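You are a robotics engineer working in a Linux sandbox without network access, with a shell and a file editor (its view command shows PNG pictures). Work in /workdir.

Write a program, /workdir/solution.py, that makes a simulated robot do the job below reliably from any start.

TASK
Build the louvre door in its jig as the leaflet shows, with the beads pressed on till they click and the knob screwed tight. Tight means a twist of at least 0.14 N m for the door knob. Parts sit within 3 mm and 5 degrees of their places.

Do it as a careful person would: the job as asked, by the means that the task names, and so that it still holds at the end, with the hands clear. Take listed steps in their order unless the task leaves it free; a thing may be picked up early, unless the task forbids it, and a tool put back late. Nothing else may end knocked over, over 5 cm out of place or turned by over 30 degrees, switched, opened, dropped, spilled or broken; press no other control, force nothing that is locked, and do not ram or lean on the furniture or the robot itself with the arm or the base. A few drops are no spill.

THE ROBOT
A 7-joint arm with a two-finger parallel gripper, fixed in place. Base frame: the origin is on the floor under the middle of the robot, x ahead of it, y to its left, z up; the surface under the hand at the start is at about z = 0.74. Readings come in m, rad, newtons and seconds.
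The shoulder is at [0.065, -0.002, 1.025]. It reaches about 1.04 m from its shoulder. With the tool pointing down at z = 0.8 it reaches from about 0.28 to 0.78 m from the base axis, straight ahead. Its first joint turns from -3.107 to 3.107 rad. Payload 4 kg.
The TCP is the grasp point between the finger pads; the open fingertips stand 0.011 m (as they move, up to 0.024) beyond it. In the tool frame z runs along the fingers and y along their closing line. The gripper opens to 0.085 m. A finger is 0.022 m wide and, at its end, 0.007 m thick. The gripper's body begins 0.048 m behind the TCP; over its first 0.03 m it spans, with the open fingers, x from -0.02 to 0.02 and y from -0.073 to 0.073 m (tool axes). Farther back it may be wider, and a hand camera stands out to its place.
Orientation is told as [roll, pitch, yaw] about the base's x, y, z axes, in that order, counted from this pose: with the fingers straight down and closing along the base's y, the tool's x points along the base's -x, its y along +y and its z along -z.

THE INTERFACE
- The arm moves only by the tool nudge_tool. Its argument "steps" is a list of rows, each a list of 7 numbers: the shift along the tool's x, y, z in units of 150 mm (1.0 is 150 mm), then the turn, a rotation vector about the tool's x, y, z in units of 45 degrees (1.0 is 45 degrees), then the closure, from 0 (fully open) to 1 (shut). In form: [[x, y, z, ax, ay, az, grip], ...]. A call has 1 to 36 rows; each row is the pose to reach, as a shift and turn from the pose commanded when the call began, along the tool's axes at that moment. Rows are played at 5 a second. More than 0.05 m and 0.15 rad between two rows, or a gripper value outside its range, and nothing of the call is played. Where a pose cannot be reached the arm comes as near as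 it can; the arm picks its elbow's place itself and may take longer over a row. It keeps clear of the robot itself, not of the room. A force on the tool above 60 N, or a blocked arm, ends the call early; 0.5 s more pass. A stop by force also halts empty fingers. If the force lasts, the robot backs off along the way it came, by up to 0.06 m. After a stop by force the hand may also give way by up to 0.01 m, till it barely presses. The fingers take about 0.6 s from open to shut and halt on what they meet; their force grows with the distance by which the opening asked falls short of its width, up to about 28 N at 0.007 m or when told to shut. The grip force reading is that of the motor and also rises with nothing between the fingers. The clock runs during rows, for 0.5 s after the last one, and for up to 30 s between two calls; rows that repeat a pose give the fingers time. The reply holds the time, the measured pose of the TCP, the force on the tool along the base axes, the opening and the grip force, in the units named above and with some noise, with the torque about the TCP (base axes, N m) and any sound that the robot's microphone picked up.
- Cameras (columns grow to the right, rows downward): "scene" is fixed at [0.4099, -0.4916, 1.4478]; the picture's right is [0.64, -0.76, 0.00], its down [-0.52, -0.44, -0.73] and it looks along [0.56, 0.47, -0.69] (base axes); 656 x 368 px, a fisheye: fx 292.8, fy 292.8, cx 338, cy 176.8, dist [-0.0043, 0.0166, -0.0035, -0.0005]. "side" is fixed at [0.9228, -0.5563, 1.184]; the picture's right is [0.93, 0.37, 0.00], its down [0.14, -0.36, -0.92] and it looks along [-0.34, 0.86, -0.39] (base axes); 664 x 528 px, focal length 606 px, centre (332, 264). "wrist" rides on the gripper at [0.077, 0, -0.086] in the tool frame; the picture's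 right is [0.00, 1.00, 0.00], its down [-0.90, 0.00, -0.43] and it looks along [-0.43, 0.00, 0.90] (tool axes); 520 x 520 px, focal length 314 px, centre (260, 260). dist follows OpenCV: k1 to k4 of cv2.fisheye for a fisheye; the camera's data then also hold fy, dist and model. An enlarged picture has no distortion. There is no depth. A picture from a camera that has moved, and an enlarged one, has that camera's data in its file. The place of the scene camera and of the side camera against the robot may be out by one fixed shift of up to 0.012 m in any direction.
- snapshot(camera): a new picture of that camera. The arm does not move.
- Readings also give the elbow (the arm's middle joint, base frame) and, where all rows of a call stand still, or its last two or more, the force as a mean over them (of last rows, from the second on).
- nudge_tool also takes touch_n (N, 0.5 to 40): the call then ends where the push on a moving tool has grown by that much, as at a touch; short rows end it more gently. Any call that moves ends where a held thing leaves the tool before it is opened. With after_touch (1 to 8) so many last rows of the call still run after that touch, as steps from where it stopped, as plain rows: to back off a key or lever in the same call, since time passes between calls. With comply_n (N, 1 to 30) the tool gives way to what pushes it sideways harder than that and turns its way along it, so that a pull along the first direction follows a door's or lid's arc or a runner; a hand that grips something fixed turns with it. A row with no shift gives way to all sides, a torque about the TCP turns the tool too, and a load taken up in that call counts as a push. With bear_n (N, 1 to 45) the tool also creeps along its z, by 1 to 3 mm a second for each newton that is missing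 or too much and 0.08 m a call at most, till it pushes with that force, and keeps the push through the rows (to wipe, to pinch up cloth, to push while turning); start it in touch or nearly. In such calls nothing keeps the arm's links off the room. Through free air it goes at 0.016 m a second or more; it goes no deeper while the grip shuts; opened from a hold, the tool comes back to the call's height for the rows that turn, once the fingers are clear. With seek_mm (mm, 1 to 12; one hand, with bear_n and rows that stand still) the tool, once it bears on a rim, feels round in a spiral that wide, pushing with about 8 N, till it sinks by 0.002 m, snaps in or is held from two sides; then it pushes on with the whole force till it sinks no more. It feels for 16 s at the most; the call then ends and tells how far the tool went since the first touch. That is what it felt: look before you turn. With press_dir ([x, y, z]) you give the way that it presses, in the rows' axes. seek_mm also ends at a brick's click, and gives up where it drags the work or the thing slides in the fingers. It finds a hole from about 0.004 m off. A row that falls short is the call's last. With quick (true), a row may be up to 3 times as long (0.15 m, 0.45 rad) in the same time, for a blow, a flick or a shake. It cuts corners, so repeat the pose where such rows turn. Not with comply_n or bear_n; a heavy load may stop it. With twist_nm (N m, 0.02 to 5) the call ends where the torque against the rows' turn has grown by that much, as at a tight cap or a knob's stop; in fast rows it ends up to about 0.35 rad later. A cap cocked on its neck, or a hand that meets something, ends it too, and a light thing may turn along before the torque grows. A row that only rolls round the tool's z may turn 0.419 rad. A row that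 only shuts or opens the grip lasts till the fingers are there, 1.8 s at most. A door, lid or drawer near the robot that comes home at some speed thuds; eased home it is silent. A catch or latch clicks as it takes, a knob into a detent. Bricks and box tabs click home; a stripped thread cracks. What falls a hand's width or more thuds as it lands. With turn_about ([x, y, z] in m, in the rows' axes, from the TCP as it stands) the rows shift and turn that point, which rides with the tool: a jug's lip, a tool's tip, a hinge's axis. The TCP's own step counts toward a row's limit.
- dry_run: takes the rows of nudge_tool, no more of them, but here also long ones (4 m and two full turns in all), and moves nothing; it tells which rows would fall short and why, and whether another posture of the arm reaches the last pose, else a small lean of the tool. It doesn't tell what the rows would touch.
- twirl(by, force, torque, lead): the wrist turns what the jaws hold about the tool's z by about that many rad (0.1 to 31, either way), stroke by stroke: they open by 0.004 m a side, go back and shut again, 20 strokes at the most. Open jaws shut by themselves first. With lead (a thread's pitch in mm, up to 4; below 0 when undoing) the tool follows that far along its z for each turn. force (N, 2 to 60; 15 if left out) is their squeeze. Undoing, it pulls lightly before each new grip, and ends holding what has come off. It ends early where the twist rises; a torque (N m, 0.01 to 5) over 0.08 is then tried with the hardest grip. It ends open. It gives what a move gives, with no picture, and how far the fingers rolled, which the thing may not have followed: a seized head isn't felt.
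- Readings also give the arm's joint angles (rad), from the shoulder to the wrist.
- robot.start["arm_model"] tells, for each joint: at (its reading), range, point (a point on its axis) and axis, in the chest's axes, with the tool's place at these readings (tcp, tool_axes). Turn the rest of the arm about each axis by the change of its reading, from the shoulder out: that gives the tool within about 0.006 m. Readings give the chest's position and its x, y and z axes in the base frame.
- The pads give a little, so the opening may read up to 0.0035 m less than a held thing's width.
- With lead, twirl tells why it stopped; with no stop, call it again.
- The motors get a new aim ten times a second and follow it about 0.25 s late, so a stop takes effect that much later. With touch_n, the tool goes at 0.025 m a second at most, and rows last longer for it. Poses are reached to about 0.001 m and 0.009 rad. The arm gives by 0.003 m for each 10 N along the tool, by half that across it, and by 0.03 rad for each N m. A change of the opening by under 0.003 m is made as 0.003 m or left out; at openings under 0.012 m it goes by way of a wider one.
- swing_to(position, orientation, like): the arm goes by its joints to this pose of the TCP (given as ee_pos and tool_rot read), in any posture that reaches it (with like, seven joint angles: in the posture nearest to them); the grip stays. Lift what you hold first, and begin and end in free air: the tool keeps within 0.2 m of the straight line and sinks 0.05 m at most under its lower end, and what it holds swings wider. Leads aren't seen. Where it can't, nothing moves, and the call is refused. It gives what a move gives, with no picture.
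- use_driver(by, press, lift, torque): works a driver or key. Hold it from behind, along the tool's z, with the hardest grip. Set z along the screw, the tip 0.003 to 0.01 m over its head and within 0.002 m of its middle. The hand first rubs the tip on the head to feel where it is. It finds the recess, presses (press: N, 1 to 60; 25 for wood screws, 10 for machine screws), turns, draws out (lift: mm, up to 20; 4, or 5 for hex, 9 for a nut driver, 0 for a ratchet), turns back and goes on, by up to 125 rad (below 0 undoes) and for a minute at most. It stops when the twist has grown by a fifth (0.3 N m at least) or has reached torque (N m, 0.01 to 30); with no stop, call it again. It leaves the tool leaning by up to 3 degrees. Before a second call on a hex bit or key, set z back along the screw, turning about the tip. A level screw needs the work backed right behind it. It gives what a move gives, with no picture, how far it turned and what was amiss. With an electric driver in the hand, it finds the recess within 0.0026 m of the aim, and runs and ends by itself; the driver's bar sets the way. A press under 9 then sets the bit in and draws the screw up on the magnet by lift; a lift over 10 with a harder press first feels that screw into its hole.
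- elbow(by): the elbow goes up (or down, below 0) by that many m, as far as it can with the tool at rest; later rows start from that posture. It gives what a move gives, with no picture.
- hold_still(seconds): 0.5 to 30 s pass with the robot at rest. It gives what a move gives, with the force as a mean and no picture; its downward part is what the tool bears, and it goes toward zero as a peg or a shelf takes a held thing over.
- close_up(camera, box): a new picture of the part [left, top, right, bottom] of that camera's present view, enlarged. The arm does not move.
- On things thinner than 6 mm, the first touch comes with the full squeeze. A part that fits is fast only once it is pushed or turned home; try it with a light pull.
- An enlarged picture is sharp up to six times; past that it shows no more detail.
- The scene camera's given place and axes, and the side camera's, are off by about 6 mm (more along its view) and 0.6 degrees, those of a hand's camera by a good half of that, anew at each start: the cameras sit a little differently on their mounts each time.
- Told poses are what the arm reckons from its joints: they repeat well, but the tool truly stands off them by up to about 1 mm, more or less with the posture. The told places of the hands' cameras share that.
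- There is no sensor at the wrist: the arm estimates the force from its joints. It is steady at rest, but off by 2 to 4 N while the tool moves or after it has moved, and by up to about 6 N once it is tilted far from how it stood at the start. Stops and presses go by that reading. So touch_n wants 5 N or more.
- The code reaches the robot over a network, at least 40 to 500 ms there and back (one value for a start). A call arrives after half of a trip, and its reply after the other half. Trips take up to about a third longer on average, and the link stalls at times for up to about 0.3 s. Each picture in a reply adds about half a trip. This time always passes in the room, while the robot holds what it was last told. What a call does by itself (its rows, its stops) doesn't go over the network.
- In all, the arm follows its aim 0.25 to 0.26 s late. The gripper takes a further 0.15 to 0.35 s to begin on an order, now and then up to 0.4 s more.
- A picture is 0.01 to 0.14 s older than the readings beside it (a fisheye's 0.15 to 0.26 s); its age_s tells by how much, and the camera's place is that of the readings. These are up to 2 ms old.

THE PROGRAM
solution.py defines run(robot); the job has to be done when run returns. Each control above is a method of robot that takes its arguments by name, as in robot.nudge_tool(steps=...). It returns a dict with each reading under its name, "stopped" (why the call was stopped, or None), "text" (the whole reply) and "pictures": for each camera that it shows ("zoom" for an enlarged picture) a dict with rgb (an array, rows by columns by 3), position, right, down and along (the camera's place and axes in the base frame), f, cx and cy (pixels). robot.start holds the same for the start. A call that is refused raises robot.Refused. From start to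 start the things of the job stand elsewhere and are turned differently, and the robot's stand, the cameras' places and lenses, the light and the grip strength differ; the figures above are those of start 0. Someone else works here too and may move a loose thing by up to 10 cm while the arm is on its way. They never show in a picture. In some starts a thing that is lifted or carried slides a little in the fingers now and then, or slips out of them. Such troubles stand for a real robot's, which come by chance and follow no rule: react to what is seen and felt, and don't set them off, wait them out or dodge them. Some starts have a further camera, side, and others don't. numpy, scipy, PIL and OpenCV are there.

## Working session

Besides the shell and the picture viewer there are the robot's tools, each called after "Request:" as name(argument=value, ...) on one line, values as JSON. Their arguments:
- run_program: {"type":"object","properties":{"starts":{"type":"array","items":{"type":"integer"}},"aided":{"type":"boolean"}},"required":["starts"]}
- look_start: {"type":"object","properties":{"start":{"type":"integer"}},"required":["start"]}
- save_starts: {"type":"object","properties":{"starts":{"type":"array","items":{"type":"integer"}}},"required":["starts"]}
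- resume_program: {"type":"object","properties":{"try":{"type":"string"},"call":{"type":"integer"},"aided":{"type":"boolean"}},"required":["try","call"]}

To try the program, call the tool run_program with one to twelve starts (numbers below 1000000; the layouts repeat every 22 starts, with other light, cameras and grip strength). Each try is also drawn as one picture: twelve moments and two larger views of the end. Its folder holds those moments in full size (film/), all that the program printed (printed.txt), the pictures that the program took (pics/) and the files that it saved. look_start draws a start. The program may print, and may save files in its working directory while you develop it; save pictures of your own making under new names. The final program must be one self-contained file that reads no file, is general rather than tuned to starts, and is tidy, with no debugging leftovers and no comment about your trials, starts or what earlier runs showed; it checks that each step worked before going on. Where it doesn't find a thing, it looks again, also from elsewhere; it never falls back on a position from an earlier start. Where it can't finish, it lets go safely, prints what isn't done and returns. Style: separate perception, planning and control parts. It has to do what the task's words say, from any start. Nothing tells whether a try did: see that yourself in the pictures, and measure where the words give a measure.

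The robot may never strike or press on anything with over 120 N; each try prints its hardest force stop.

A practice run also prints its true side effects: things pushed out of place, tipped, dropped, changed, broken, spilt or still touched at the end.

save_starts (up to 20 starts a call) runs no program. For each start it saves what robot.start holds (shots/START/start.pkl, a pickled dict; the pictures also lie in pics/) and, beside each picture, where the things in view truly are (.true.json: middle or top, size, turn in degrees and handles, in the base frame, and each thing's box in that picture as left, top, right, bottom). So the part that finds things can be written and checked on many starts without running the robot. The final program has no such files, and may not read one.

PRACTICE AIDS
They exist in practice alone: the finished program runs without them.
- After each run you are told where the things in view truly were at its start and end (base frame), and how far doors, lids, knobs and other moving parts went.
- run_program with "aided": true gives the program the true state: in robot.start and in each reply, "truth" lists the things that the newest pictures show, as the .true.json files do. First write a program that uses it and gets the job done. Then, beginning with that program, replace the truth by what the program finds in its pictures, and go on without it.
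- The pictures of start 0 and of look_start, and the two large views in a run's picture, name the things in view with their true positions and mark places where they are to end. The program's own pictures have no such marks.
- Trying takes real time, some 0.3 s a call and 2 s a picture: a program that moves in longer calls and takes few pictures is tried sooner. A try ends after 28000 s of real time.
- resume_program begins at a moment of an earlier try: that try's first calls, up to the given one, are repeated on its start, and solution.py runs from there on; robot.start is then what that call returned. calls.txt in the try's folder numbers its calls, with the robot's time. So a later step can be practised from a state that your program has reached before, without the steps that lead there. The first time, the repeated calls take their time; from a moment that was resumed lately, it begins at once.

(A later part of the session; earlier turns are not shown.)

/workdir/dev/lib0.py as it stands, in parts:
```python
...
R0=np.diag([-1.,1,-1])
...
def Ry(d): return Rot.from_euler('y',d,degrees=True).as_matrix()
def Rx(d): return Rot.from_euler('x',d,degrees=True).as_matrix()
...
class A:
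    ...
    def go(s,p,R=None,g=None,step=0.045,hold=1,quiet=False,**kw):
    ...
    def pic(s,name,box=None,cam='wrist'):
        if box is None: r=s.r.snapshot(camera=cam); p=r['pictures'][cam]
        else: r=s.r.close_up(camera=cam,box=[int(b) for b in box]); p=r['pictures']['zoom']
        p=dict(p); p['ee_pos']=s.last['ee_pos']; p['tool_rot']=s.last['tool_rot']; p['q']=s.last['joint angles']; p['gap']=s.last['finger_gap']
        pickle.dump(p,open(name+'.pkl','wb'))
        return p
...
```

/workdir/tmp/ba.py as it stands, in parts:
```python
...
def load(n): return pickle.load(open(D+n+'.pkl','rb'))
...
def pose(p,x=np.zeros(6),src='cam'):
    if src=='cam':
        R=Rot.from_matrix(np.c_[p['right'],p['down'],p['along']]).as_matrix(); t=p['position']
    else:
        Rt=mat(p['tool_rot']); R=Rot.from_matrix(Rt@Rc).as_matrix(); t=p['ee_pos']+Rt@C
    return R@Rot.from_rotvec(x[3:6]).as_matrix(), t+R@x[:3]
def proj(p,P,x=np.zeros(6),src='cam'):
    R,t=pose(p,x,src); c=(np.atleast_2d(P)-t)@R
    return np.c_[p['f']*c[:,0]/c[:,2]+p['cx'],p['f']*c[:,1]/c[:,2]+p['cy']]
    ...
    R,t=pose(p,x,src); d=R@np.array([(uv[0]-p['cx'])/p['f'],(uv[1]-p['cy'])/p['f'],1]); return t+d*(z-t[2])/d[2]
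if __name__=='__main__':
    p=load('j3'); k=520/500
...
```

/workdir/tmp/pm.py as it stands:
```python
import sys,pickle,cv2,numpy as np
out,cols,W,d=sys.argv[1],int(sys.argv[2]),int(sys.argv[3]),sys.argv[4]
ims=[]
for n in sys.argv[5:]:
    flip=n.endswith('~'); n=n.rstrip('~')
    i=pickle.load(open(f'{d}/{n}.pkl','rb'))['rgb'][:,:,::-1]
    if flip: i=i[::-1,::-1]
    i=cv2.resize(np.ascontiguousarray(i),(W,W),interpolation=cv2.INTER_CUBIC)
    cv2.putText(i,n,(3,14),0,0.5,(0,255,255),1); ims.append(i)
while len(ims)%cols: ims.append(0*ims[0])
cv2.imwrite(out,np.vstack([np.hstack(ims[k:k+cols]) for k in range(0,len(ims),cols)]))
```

View /workdir/tmp/a.png

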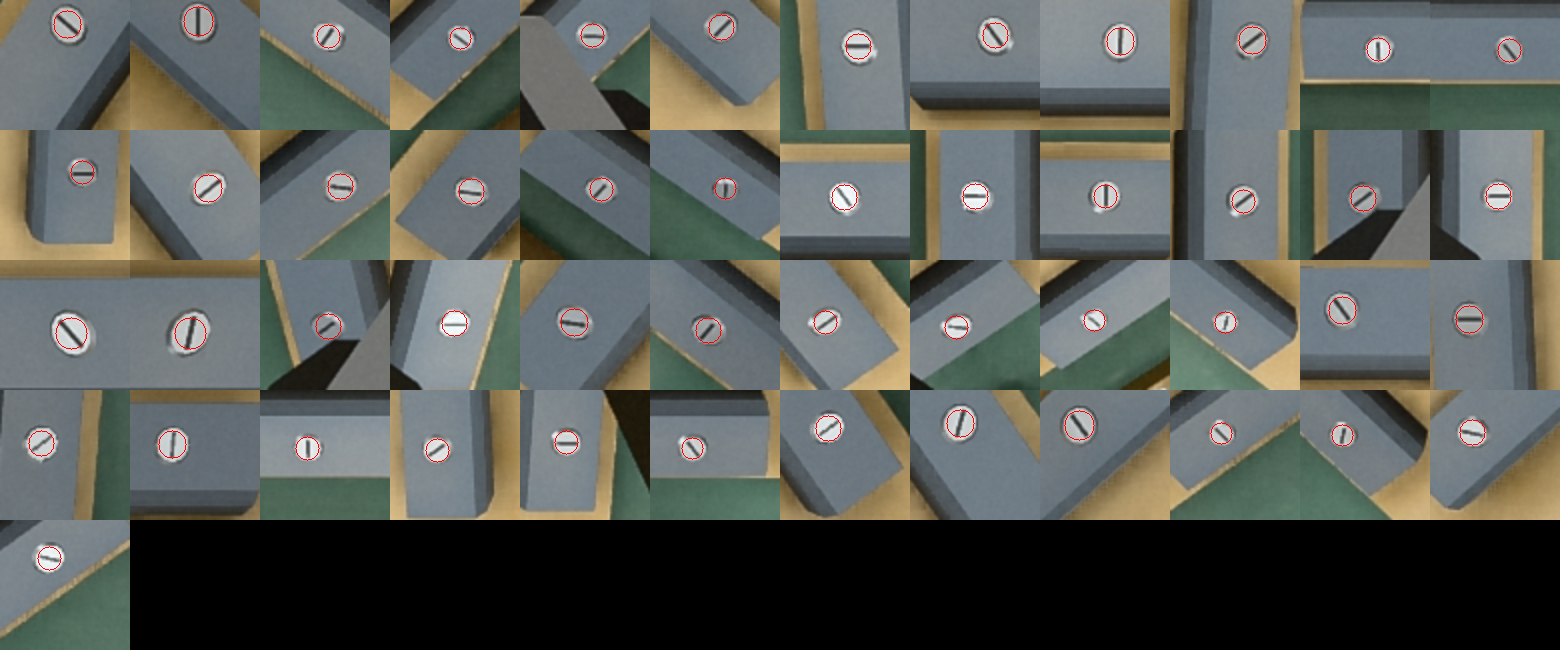

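```bash
cd /workdir; cat > tmp/ortho.py <<'E'
import sys; sys.path.insert(0,'tmp')
from ba import *
X=np.array([-0.864,2.629,-1.913,-1.463,3.785,-2.998])/1000
def ortho(ps,O,U,V,ur,vr,res=0.1,x=X,grid=5):
    us=np.arange(ur[0],ur[1],res);vs=np.arange(vr[1],vr[0],-res)
    uu,vv=np.meshgrid(us,vs); P=np.array(O)+(uu[...,None]*np.array(U)+vv[...,None]*np.array(V))/1000
    out=np.zeros(uu.shape+(3,),np.uint8)
    for p in ps:
        uv=proj(p,P.reshape(-1,3),x).reshape(uu.shape+(2,)).astype(np.float32)-0.5
        im=cv2.remap(np.ascontiguousarray(p['rgb'][:,:,::-1]),uv[...,0],uv[...,1],cv2.INTER_CUBIC)
        ok=(uv.min(2)>1)&(uv.max(2)<518); out[ok]=im[ok]
    for u in range(int(np.ceil(ur[0]/grid))*grid,int(ur[1]),grid):
        c=int(round((u-ur[0])/res)); out[::4,c]=(255,255,0)
        if u%(2*grid)==0: cv2.putText(out,str(u),(c+2,12),0,0.4,(255,255,255),1)
    for v in range(int(np.ceil(vr[0]/grid))*grid+grid,int(vr[1]),grid):
        c=int(round((vr[1]-v)/res)); out[c,::4]=(255,255,0)
        if v%(2*grid)==0: cv2.putText(out,str(v),(2,c-2),0,0.4,(255,255,255),1)
    return out
def darkblob(p,P,x=X,r=0.004):
    uv=proj(p,P,x)[0]; R=p['f']*r/np.linalg.norm(P-p['position']); w=int(R*2.5)
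    u,v=map(int,uv)
    if min(u,v)<w or max(u,v)>519-w: return None
    g=p['rgb'][v-w:v+w+1,u-w:u+w+1,0].astype(float); bg=np.median(g)
    m=(g<bg*0.72).astype(np.uint8); n,l,st,ce=cv2.connectedComponentsWithStats(m)
    if n<2: return None
    k=1+np.argmin(np.linalg.norm(ce[1:]-w,axis=1)+1000*(st[1:,4]<R*R))
    return ce[k]+[u-w+.5,v-w+.5],np.sqrt(st[k,4]/np.pi)/R*r
if __name__=='__main__':
    for name,c,yaw,sg in (('knob',(0.487,0.099-0.001),-4,1),('plain',(0.508,0.179-0.001),-2,-1)):
        Rz=Rot.from_euler('z',yaw,degrees=True).as_matrix(); H=[]
        for loc,r in (((-0.147,0,0.755),.004),((0.147,0,0.755),.004),((-0.095,0.009*sg,0.77),.0025),((0.095,0.009*sg,0.77),.0025)):
            P=Rz@np.array(loc)+[*c,0]; ob=[]
            for k in range(8,13):
                for i in range(3):
                    p=load(f's{k}_{i}'); b=darkblob(p,P,r=r)
                    if b: ob.append((p,b[0],b[1]))
            f=least_squares(lambda Q:np.concatenate([(proj(p,Q,X)[0]-uv)/3 for p,uv,_ in ob]),P,loss='cauchy',f_scale=0.3,x_scale=1e-3)
            print(name,len(ob),f.x*1000,np.median(abs(f.fun)),[round(o[2]*2000,1) for o in ob]); H.append(f.x)
        H=np.array(H); c=(H[0]+H[1])/2; d=H[1]-H[0]; a=np.arctan2(d[1],d[0]); Rz=Rot.from_euler('z',a).as_matrix(); print(c,np.degrees(a),(H-c)@Rz*1000)
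        ztop=H[2:,2].mean()
        O=[c[0],c[1],ztop]
        k=12 if name=='knob' else 8
        a1=ortho([load(f's{k}_{i}') for i in (0,2,1)],O,Rz[:,0],Rz[:,1],(-175,15),(-30,30))
        a2=ortho([load(f's{k}_{i}') for i in (0,2,1)],O,Rz[:,0],Rz[:,1],(-15,175),(-30,30))
        k=9 if name=='knob' else 11
        a3=ortho([load(f's{k}_{i}') for i in (0,2,1)],O+Rz[:,1]*0.022*sg,Rz[:,0],[0,0,1],(-15,175),(-35,15))
        cv2.imwrite(f'tmp/{name}.png',np.vstack([a1,a2,a3]))
E
python3 tmp/ortho.py
```

```text
knob 5 [340.063 108.782 754.089] 0.037936124451870036 [np.float64(9.9), np.float64(8.5), np.float64(9.1), np.float64(9.3), np.float64(9.8)]
knob 5 [635.01   86.343 754.59 ] 0.10922641437791233 [np.float64(9.8), np.float64(8.0), np.float64(10.2), np.float64(9.9), np.float64(10.0)]
knob 5 [397.028 113.891 769.01 ] 0.07860295766471856 [np.float64(4.6), np.float64(4.2), np.float64(5.1), np.float64(4.2), np.float64(4.7)]
knob 5 [578.895 100.242 769.521] 0.0977958060414513 [np.float64(5.7), np.float64(4.7), np.float64(5.5), np.float64(5.5), np.float64(5.8)]
[0.488 0.098 0.754] -4.350575269239854 [[-147.9     -0.      -0.25 ]
 [ 147.9     -0.       0.25 ]
 [ -91.486    9.416   14.671]
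 [  90.892    9.603   15.182]]
plain 5 [360.541 183.271 754.186] 0.08676977941033688 [np.float64(9.7), np.float64(9.4), np.float64(9.0), np.float64(8.1), np.float64(9.0)]
plain 5 [656.006 173.264 754.923] 0.13704209032250483 [np.float64(10.1), np.float64(9.7), np.float64(10.5), np.float64(8.7), np.float64(10.1)]
plain 8 [416.879 171.792 769.236] 0.06992259085718544 [np.float64(4.9), np.float64(4.8), np.float64(4.5), np.float64(5.2), np.float64(5.3), np.float64(4.3), np.float64(5.0), np.float64(5.1)]
plain 5 [598.957 165.732 769.543] 0.09361447703571932 [np.float64(5.7), np.float64(5.1), np.float64(5.5), np.float64(4.8), np.float64(5.8)]
[0.508 0.178 0.755] -1.9396356468682971 [[-147.817    0.      -0.368]
 [ 147.817    0.       0.368]
 [ -91.123   -9.566   14.681]
 [  91.056   -9.459   14.989]]
```

View /workdir/tmp/knob.png

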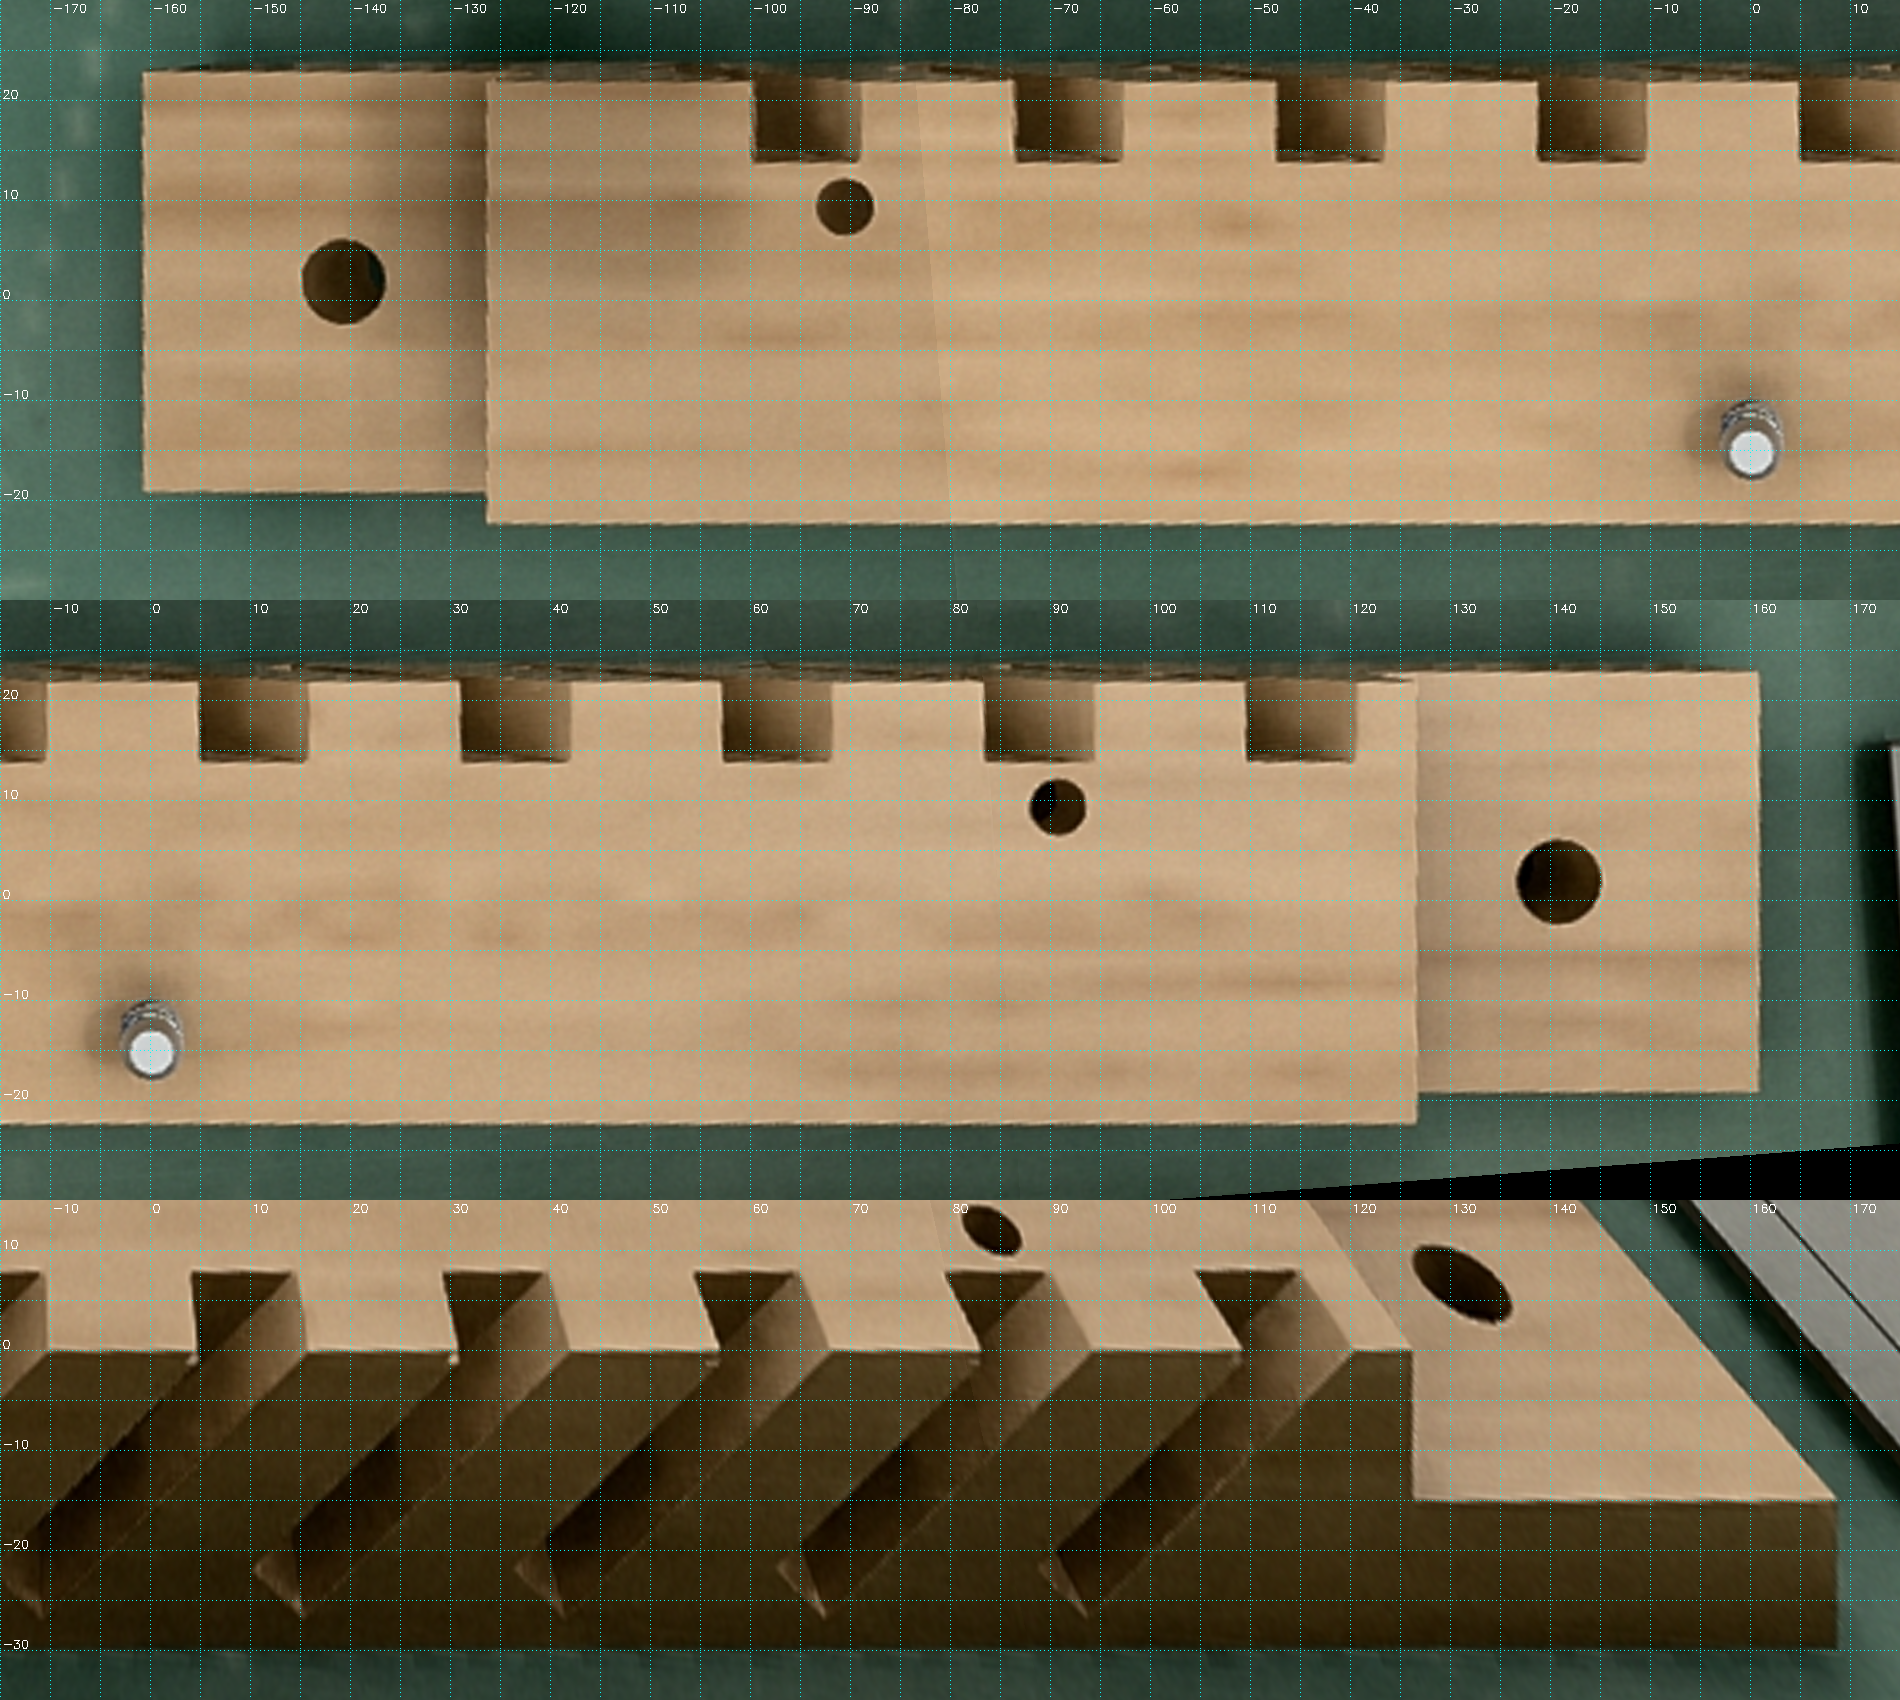

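```bash
cd /workdir; cat > tmp/o2.py <<'E'
import sys; sys.path.insert(0,'tmp')
from ortho import *
U=[0,-1,0];V=[1,0,0]
J=np.array([0.48485,-0.15128,0])
rows=[]
for z in (0.7615,0.750):
    r=[]
    for n in ('j3_0','j4_0','j6_1'):
        r.append(ortho([load(n)],J+[0,0,z],U,V,(-200,-100),(50,145),0.16))
    rows.append(np.hstack(r))
cv2.imwrite('tmp/a.png',np.vstack(rows))
E
python3 tmp/o2.py; python3 tmp/pm.py tmp/b.png 3 640 runs/005_start1 j4_0 j3_0 j3_1 j1_0 slat20 j6_1
```

```text
(no output)
```

View /workdir/tmp/a.png

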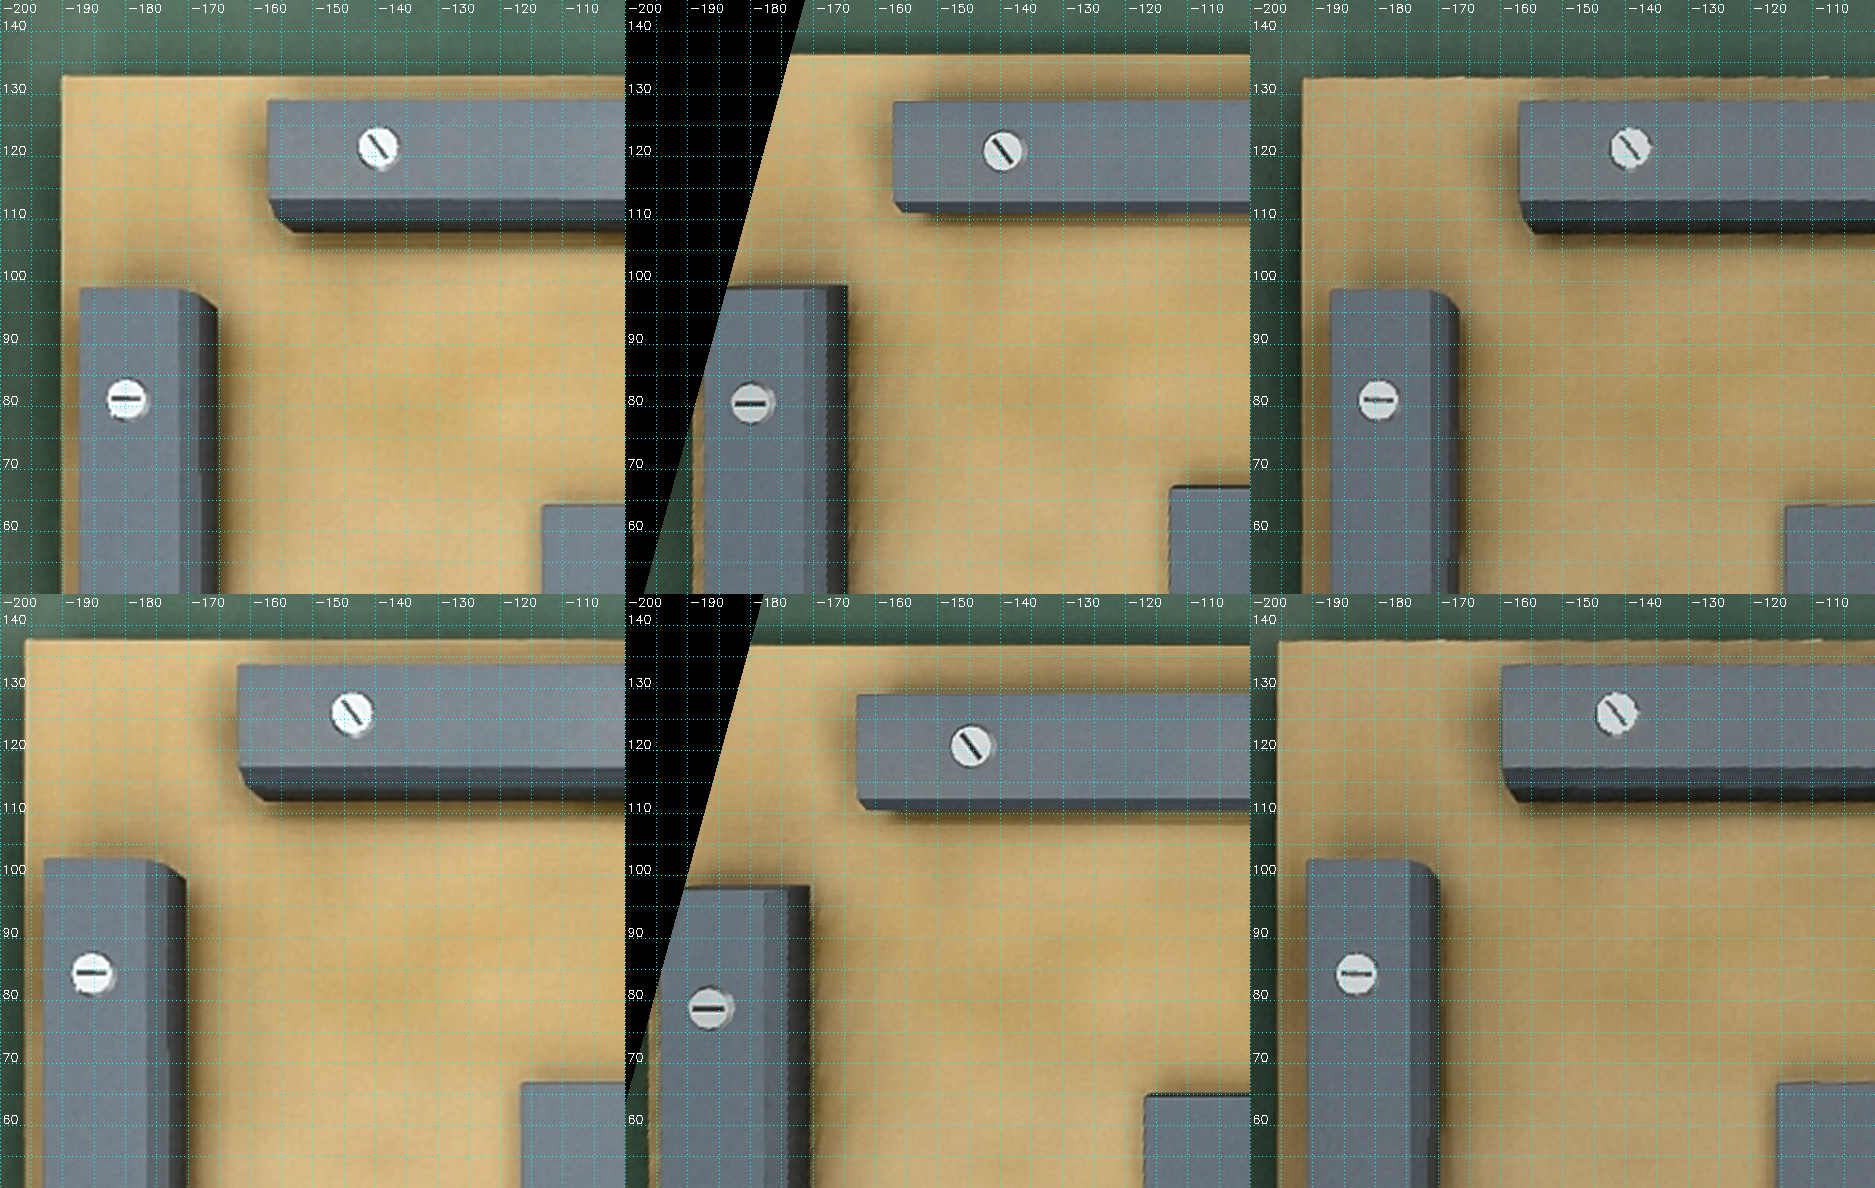

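View /workdir/tmp/b.png

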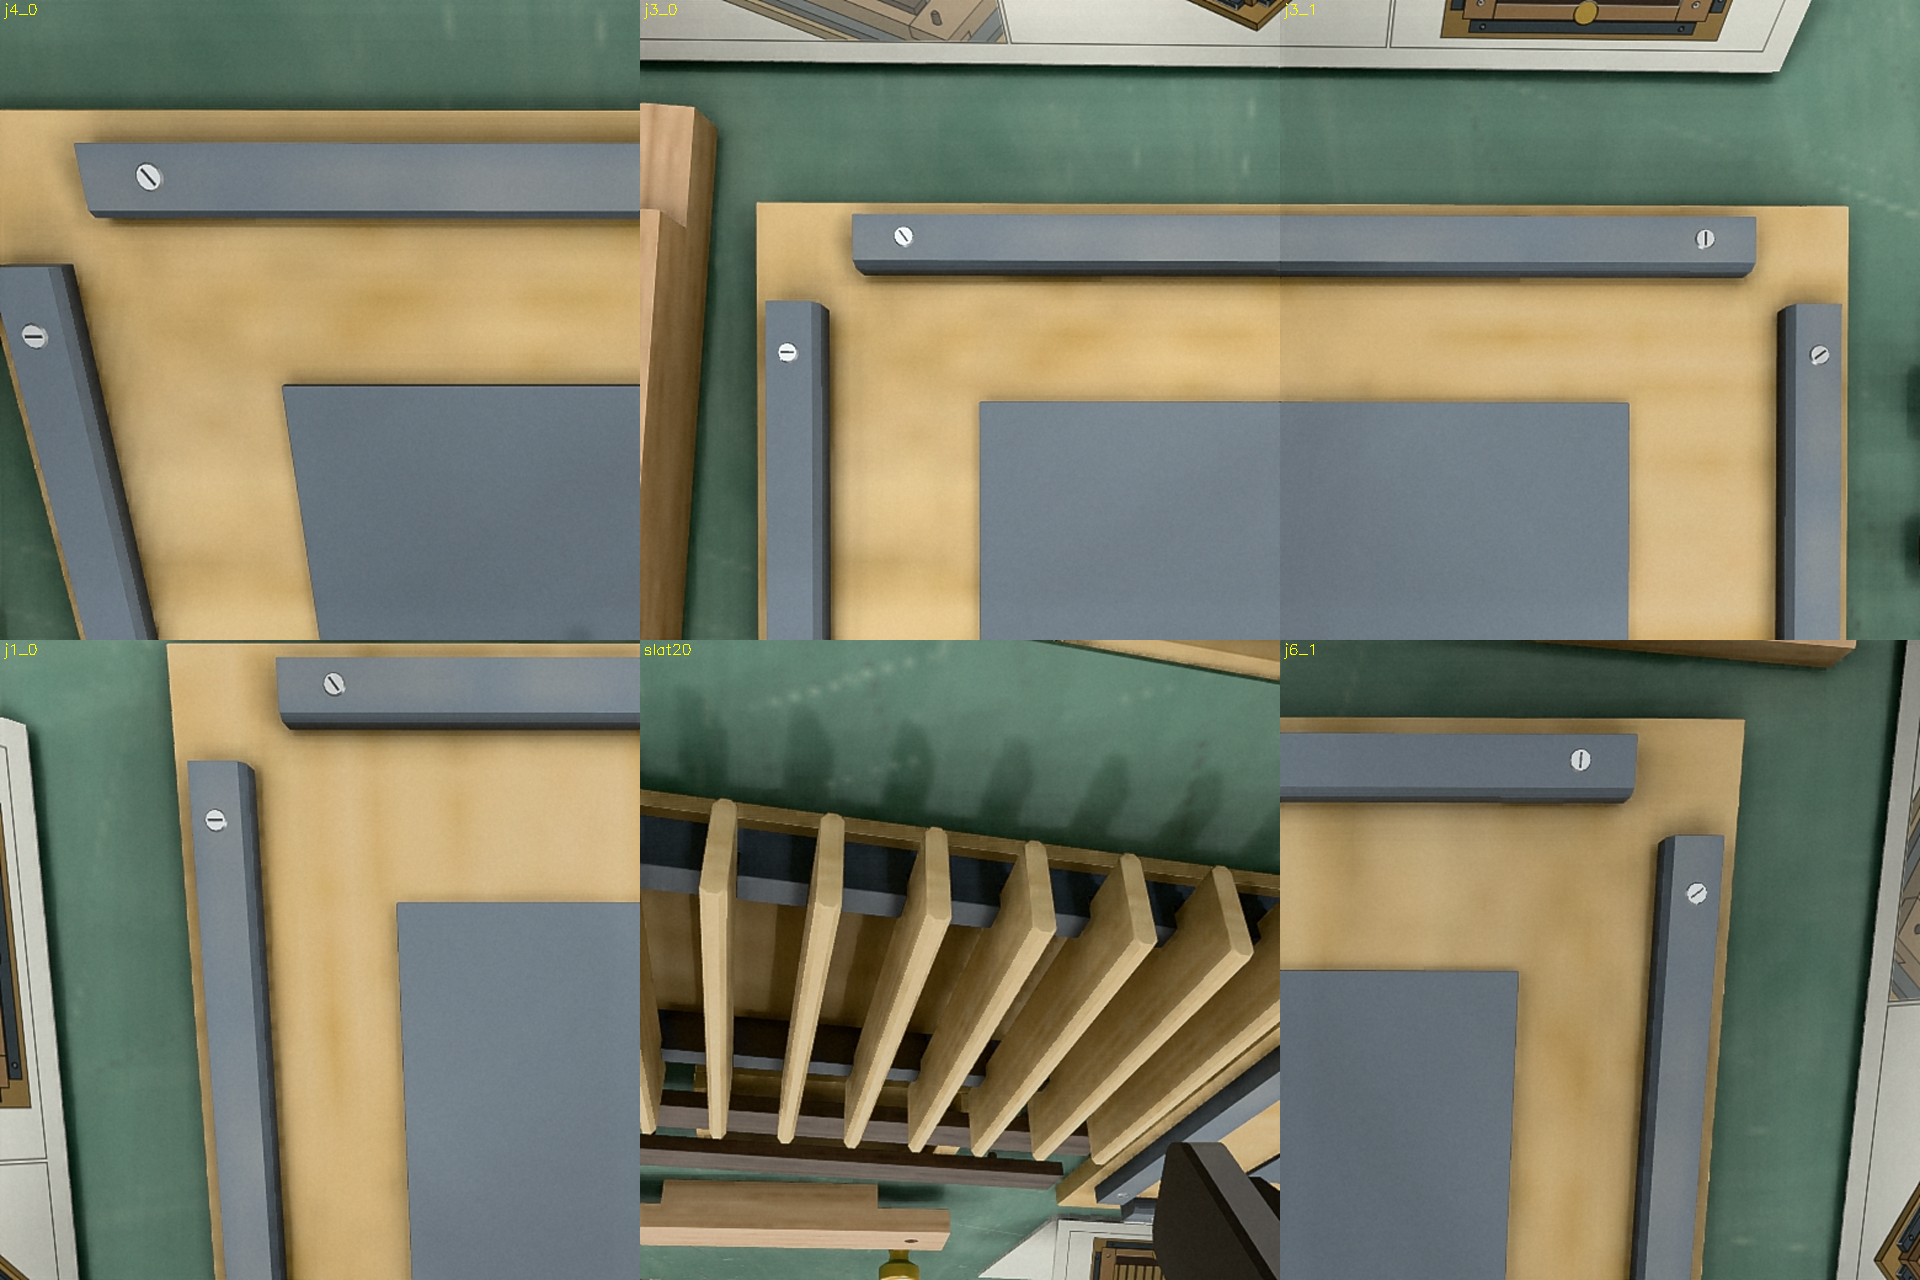

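```bash
cd /workdir; cat > tmp/o3.py <<'E'
import sys; sys.path.insert(0,'tmp')
from ortho import *
import pickle
def tri(obs):
    f=least_squares(lambda Q:np.concatenate([(proj(load(n),Q,X)[0]-np.array(uv)*1.04) for n,uv in obs]),[0.5,-0.4,0.76],x_scale=1e-3); print(f.x*1000,f.fun); return f.x
tri([('bead1',(196,76)),('slat',(336,83)),('bead2',(98,235))])
tri([('bead1',(302,76)),('slat',(355,161)),('bead2',(91,176))])
tri([('bead1',(249,206)),('slat',(251,160)),('bead2',(215,231))])
tri([('bead1',(249,272)),('slat',(196,180)),('bead2',(282,241))])
tri([('bead2',(276,412)),('slat2',(255,344))])
print(pickle.load(open('shots/1/start.pkl','rb'))['pictures']['side'].keys(), {k:v for k,v in pickle.load(open('shots/1/start.pkl','rb'))['pictures']['side'].items() if k!='rgb'})
U=[0,-1,0];V=[1,0,0]
a=ortho([load('bead1')],[0.53,-0.495,0.767],U,V,(-130,130),(-50,50),0.16)
b=ortho([load('slat')],[0.53,-0.495,0.767],U,V,(-130,130),(-50,50),0.16)
cv2.imwrite('tmp/a.png',np.vstack([a,b]))
E
python3 tmp/o3.py
```

```text
[ 577.885 -638.062  715.984] [-1.163 -6.382 -3.295  6.174  2.998  3.569]
[ 493.337 -622.851  754.32 ] [-1.179  1.672  0.455  0.892 -1.72  -0.223]
[ 531.578 -526.533  743.087] [-0.053 -0.173 -0.099  0.214  0.016  0.114]
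[ 531.491 -466.318  742.898] [-0.132 -0.361 -0.03   0.371  0.164  0.255]
[ 795.482 -411.308  759.629] [ 0.063  0.011 -0.094 -0.022]
dict_keys(['position', 'right', 'down', 'along', 'f', 'cx', 'cy', 'age_s', 'rgb']) {'position': array([ 0.065, -0.963,  1.245]), 'right': array([ 0.85 , -0.527,  0.   ]), 'down': array([-0.245, -0.396, -0.885]), 'along': array([ 0.467,  0.752, -0.466]), 'f': 612.7, 'cx': 332.0, 'cy': 264.0, 'age_s': 0.039}
```

View /workdir/tmp/a.png

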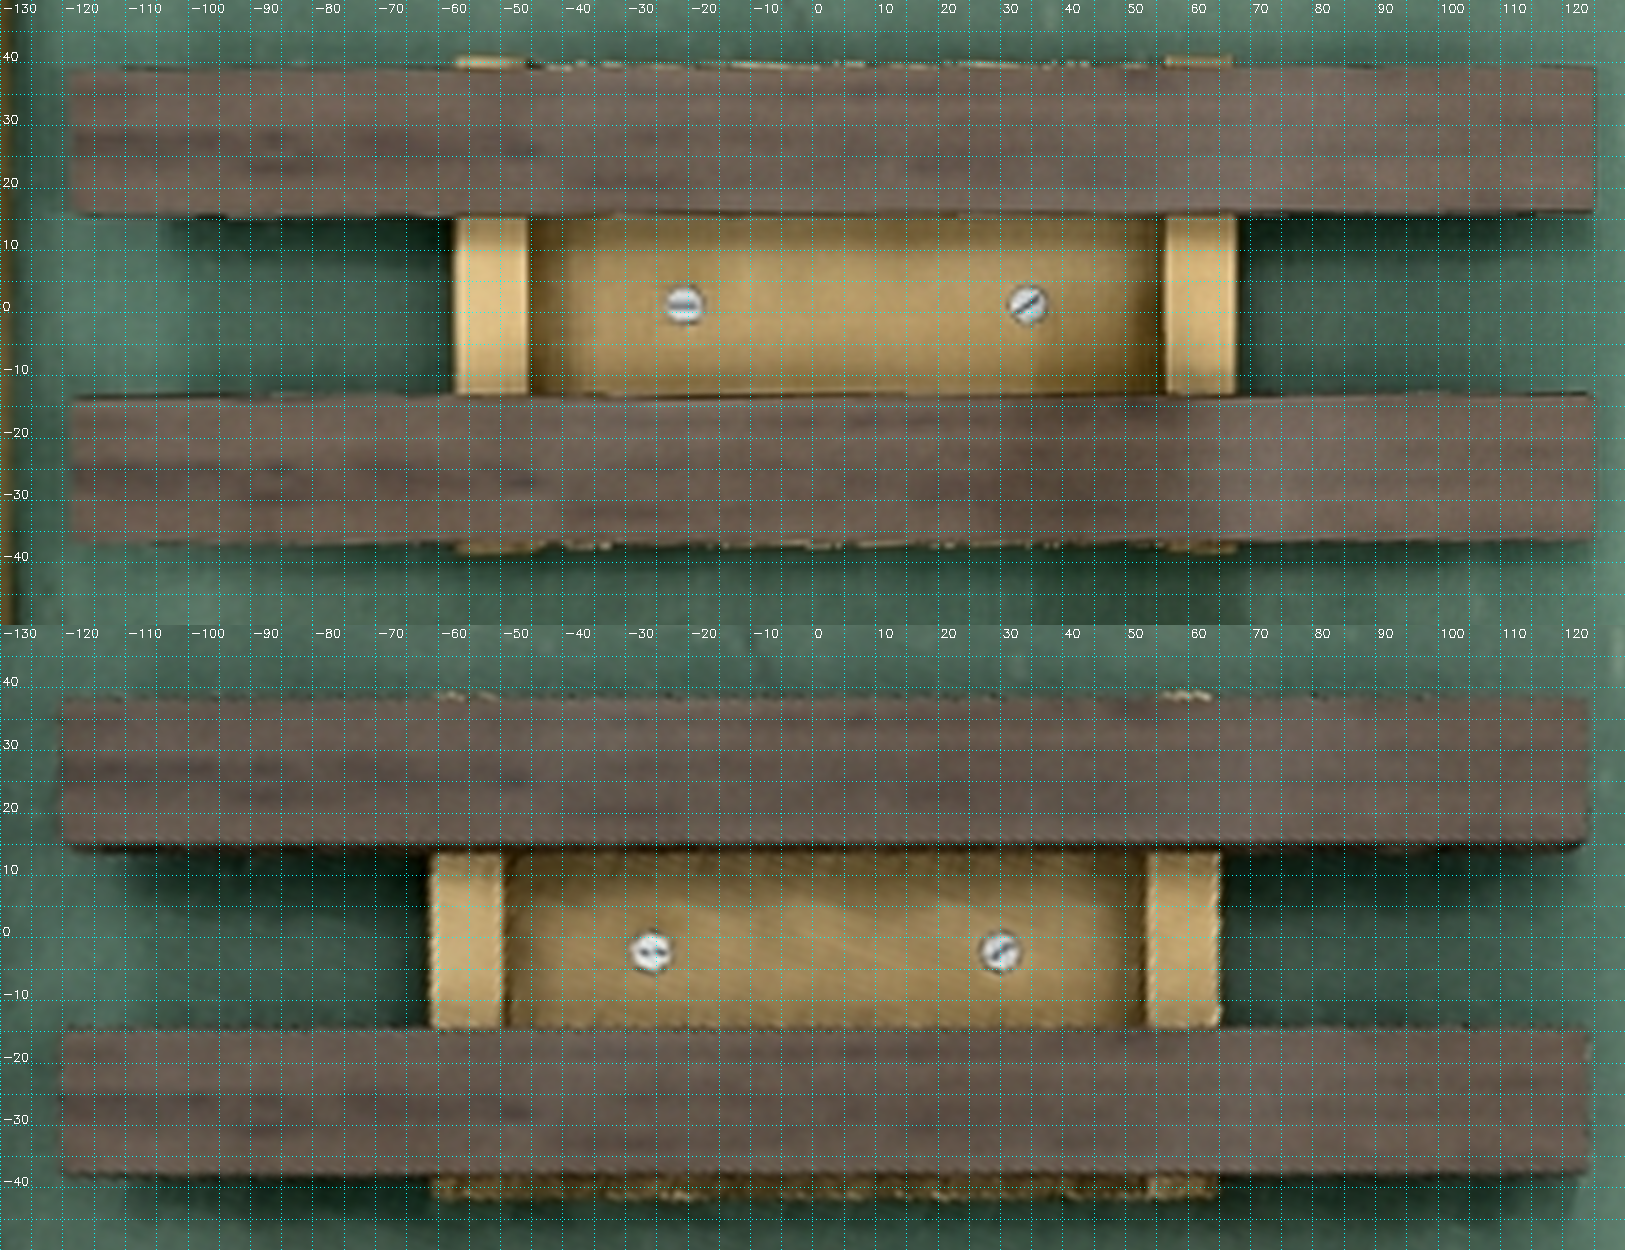

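```bash
cd /workdir; cat dev/lib0.py > solution.py; cat >> solution.py <<'E'
def run(robot):
    a=A(robot)
    side=robot.start['pictures']['side']
    def sidepic(n,P,half):
        c=np.array(P)-side['position']; z=c@side['along']; u=side['cx']+side['f']*(c@side['right'])/z; v=side['cy']+side['f']*(c@side['down'])/z; h=side['f']*half/z
        a.pic(n,(u-h*1.257,v-h,u+h*1.257,v+h),cam='side')
    G=lambda w:1-w/0.085
    S=np.array([0.30,-0.60,0.95])
    ya=np.degrees(np.arctan2(side['along'][1],side['along'][0]))
    a.go([0.45,-0.3,1.0],Rz(90)@R0)
    a.go(S,Rz(ya+180-60)@R0)
    a.go(S,Rz(ya+180)@R0,hold=4)
    for w in (85,60,44,30,18,12,6,0):
        r=a.go(S,g=G(w/1000),hold=7); print(w,r['gripper_force']); sidepic('g%d'%w,S+[0,0,0.05],0.11); a.pic('gw%d'%w)
    a.go(S,Rz(ya+90)@R0,hold=4); sidepic('gs',S+[0,0,0.06],0.12)
    # slat
    a.go([0.39,-0.391,0.87],Rz(180)@R0,g=G(0.018),hold=4); a.pic('sl0')
    a.go([0.39,-0.391,0.797],step=0.01,hold=2); a.pic('sl1')
    r=a.go(a.p,g=1,hold=6); print(r['text']); a.pic('sl2')
    r=a.go(a.p+[0,0,0.1],step=0.02,hold=3); a.pic('sl3'); a.pic('sl3a',(200,100,320,220)); a.pic('sl3b',(200,380,320,500))
    a.go(S,Rz(ya+90)@R0,hold=4); sidepic('sl4',S+[0,0,0.0],0.08); 
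    a.go(S,Rz(ya+90)@Rx(-28)@R0,hold=4); sidepic('sl5',S+[0,0,0.0],0.08); sidepic('sl6',S+a.R@[0.06,0,0.025],0.03);sidepic('sl7',S+a.R@[-0.06,0,0.025],0.03)
    a.go(S,Rz(ya+180)@Ry(-28)@R0,hold=4); sidepic('sl8',S+a.R@[-0.07,0,0.025],0.03)
    a.go([0.39,-0.391,0.87],Rz(180)@R0,hold=4)
    a.go([0.39,-0.391,0.798],step=0.005,touch_n=8); a.go(a.p,g=G(0.018),hold=4); a.go([0.39,-0.391,0.87])
    # bead
    a.go([0.504,-0.495,0.87],Rz(90)@R0,g=G(0.038),hold=4); a.pic('b0')
    a.go([0.504,-0.495,0.776],step=0.01,hold=2,touch_n=10); a.pic('b1')
    r=a.go(a.p,g=1,hold=6); print(r['text']); a.pic('b2')
    r=a.go(a.p+[0,0,0.12],step=0.02,hold=3); a.pic('b3')
    a.go(S,Rz(ya+90)@Rx(-28)@R0,hold=4); sidepic('b4',S+[0,0,0.0],0.12); sidepic('b5',S+a.R@[0.1,0,0.025],0.03);sidepic('b6',S+a.R@[-0.1,0,0.025],0.03)
    a.go(S,Rz(ya+90)@Rx(28)@R0,hold=4); sidepic('b7',S+[0,0,0.0],0.12); sidepic('b8',S+a.R@[0.1,0,0.025],0.03);sidepic('b9',S+a.R@[-0.1,0,0.025],0.03)
    a.go(S,Rz(ya+90)@Rx(70)@R0,hold=4); sidepic('b10',S+[0,0,0.0],0.12); sidepic('b11',S+a.R@[0.1,0,0.025],0.03);sidepic('b12',S+a.R@[-0.1,0,0.025],0.03)
    a.go([0.504,-0.495,0.87],Rz(90)@R0,hold=4)
    a.go([0.504,-0.495,0.777],step=0.005,touch_n=8); a.go(a.p,g=G(0.038),hold=4); a.go([0.504,-0.495,0.9])
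    # knob
    K=np.array([0.7955,-0.411,0.763]); R=Rz(-29+180)@Ry(25)@R0
    a.go(K-R[:,2]*0.15,R,g=0,hold=4); a.pic('k0'); a.pic('k1',(200,170,320,290))
    a.go(K-R[:,2]*0.08,R,g=G(0.05),hold=4); a.pic('k2')
    a.go(K-R[:,2]*0.012,R,step=0.01,touch_n=10); r=a.go(a.p,g=1,hold=6); print(r['text']); a.pic('k3')
    a.go(a.p+[-0.03,0,0.15],step=0.02,hold=3); a.pic('k4')
    a.go(S,Rz(ya+180)@Ry(0)@R0,hold=4); sidepic('k5',S+a.R@[0,0,0.02],0.03)
    a.go(S,Rz(ya+180)@Ry(-50)@R0,hold=4); sidepic('k6',S+a.R@[0,0,0.02],0.03)
E
```

```text
(no output)
```

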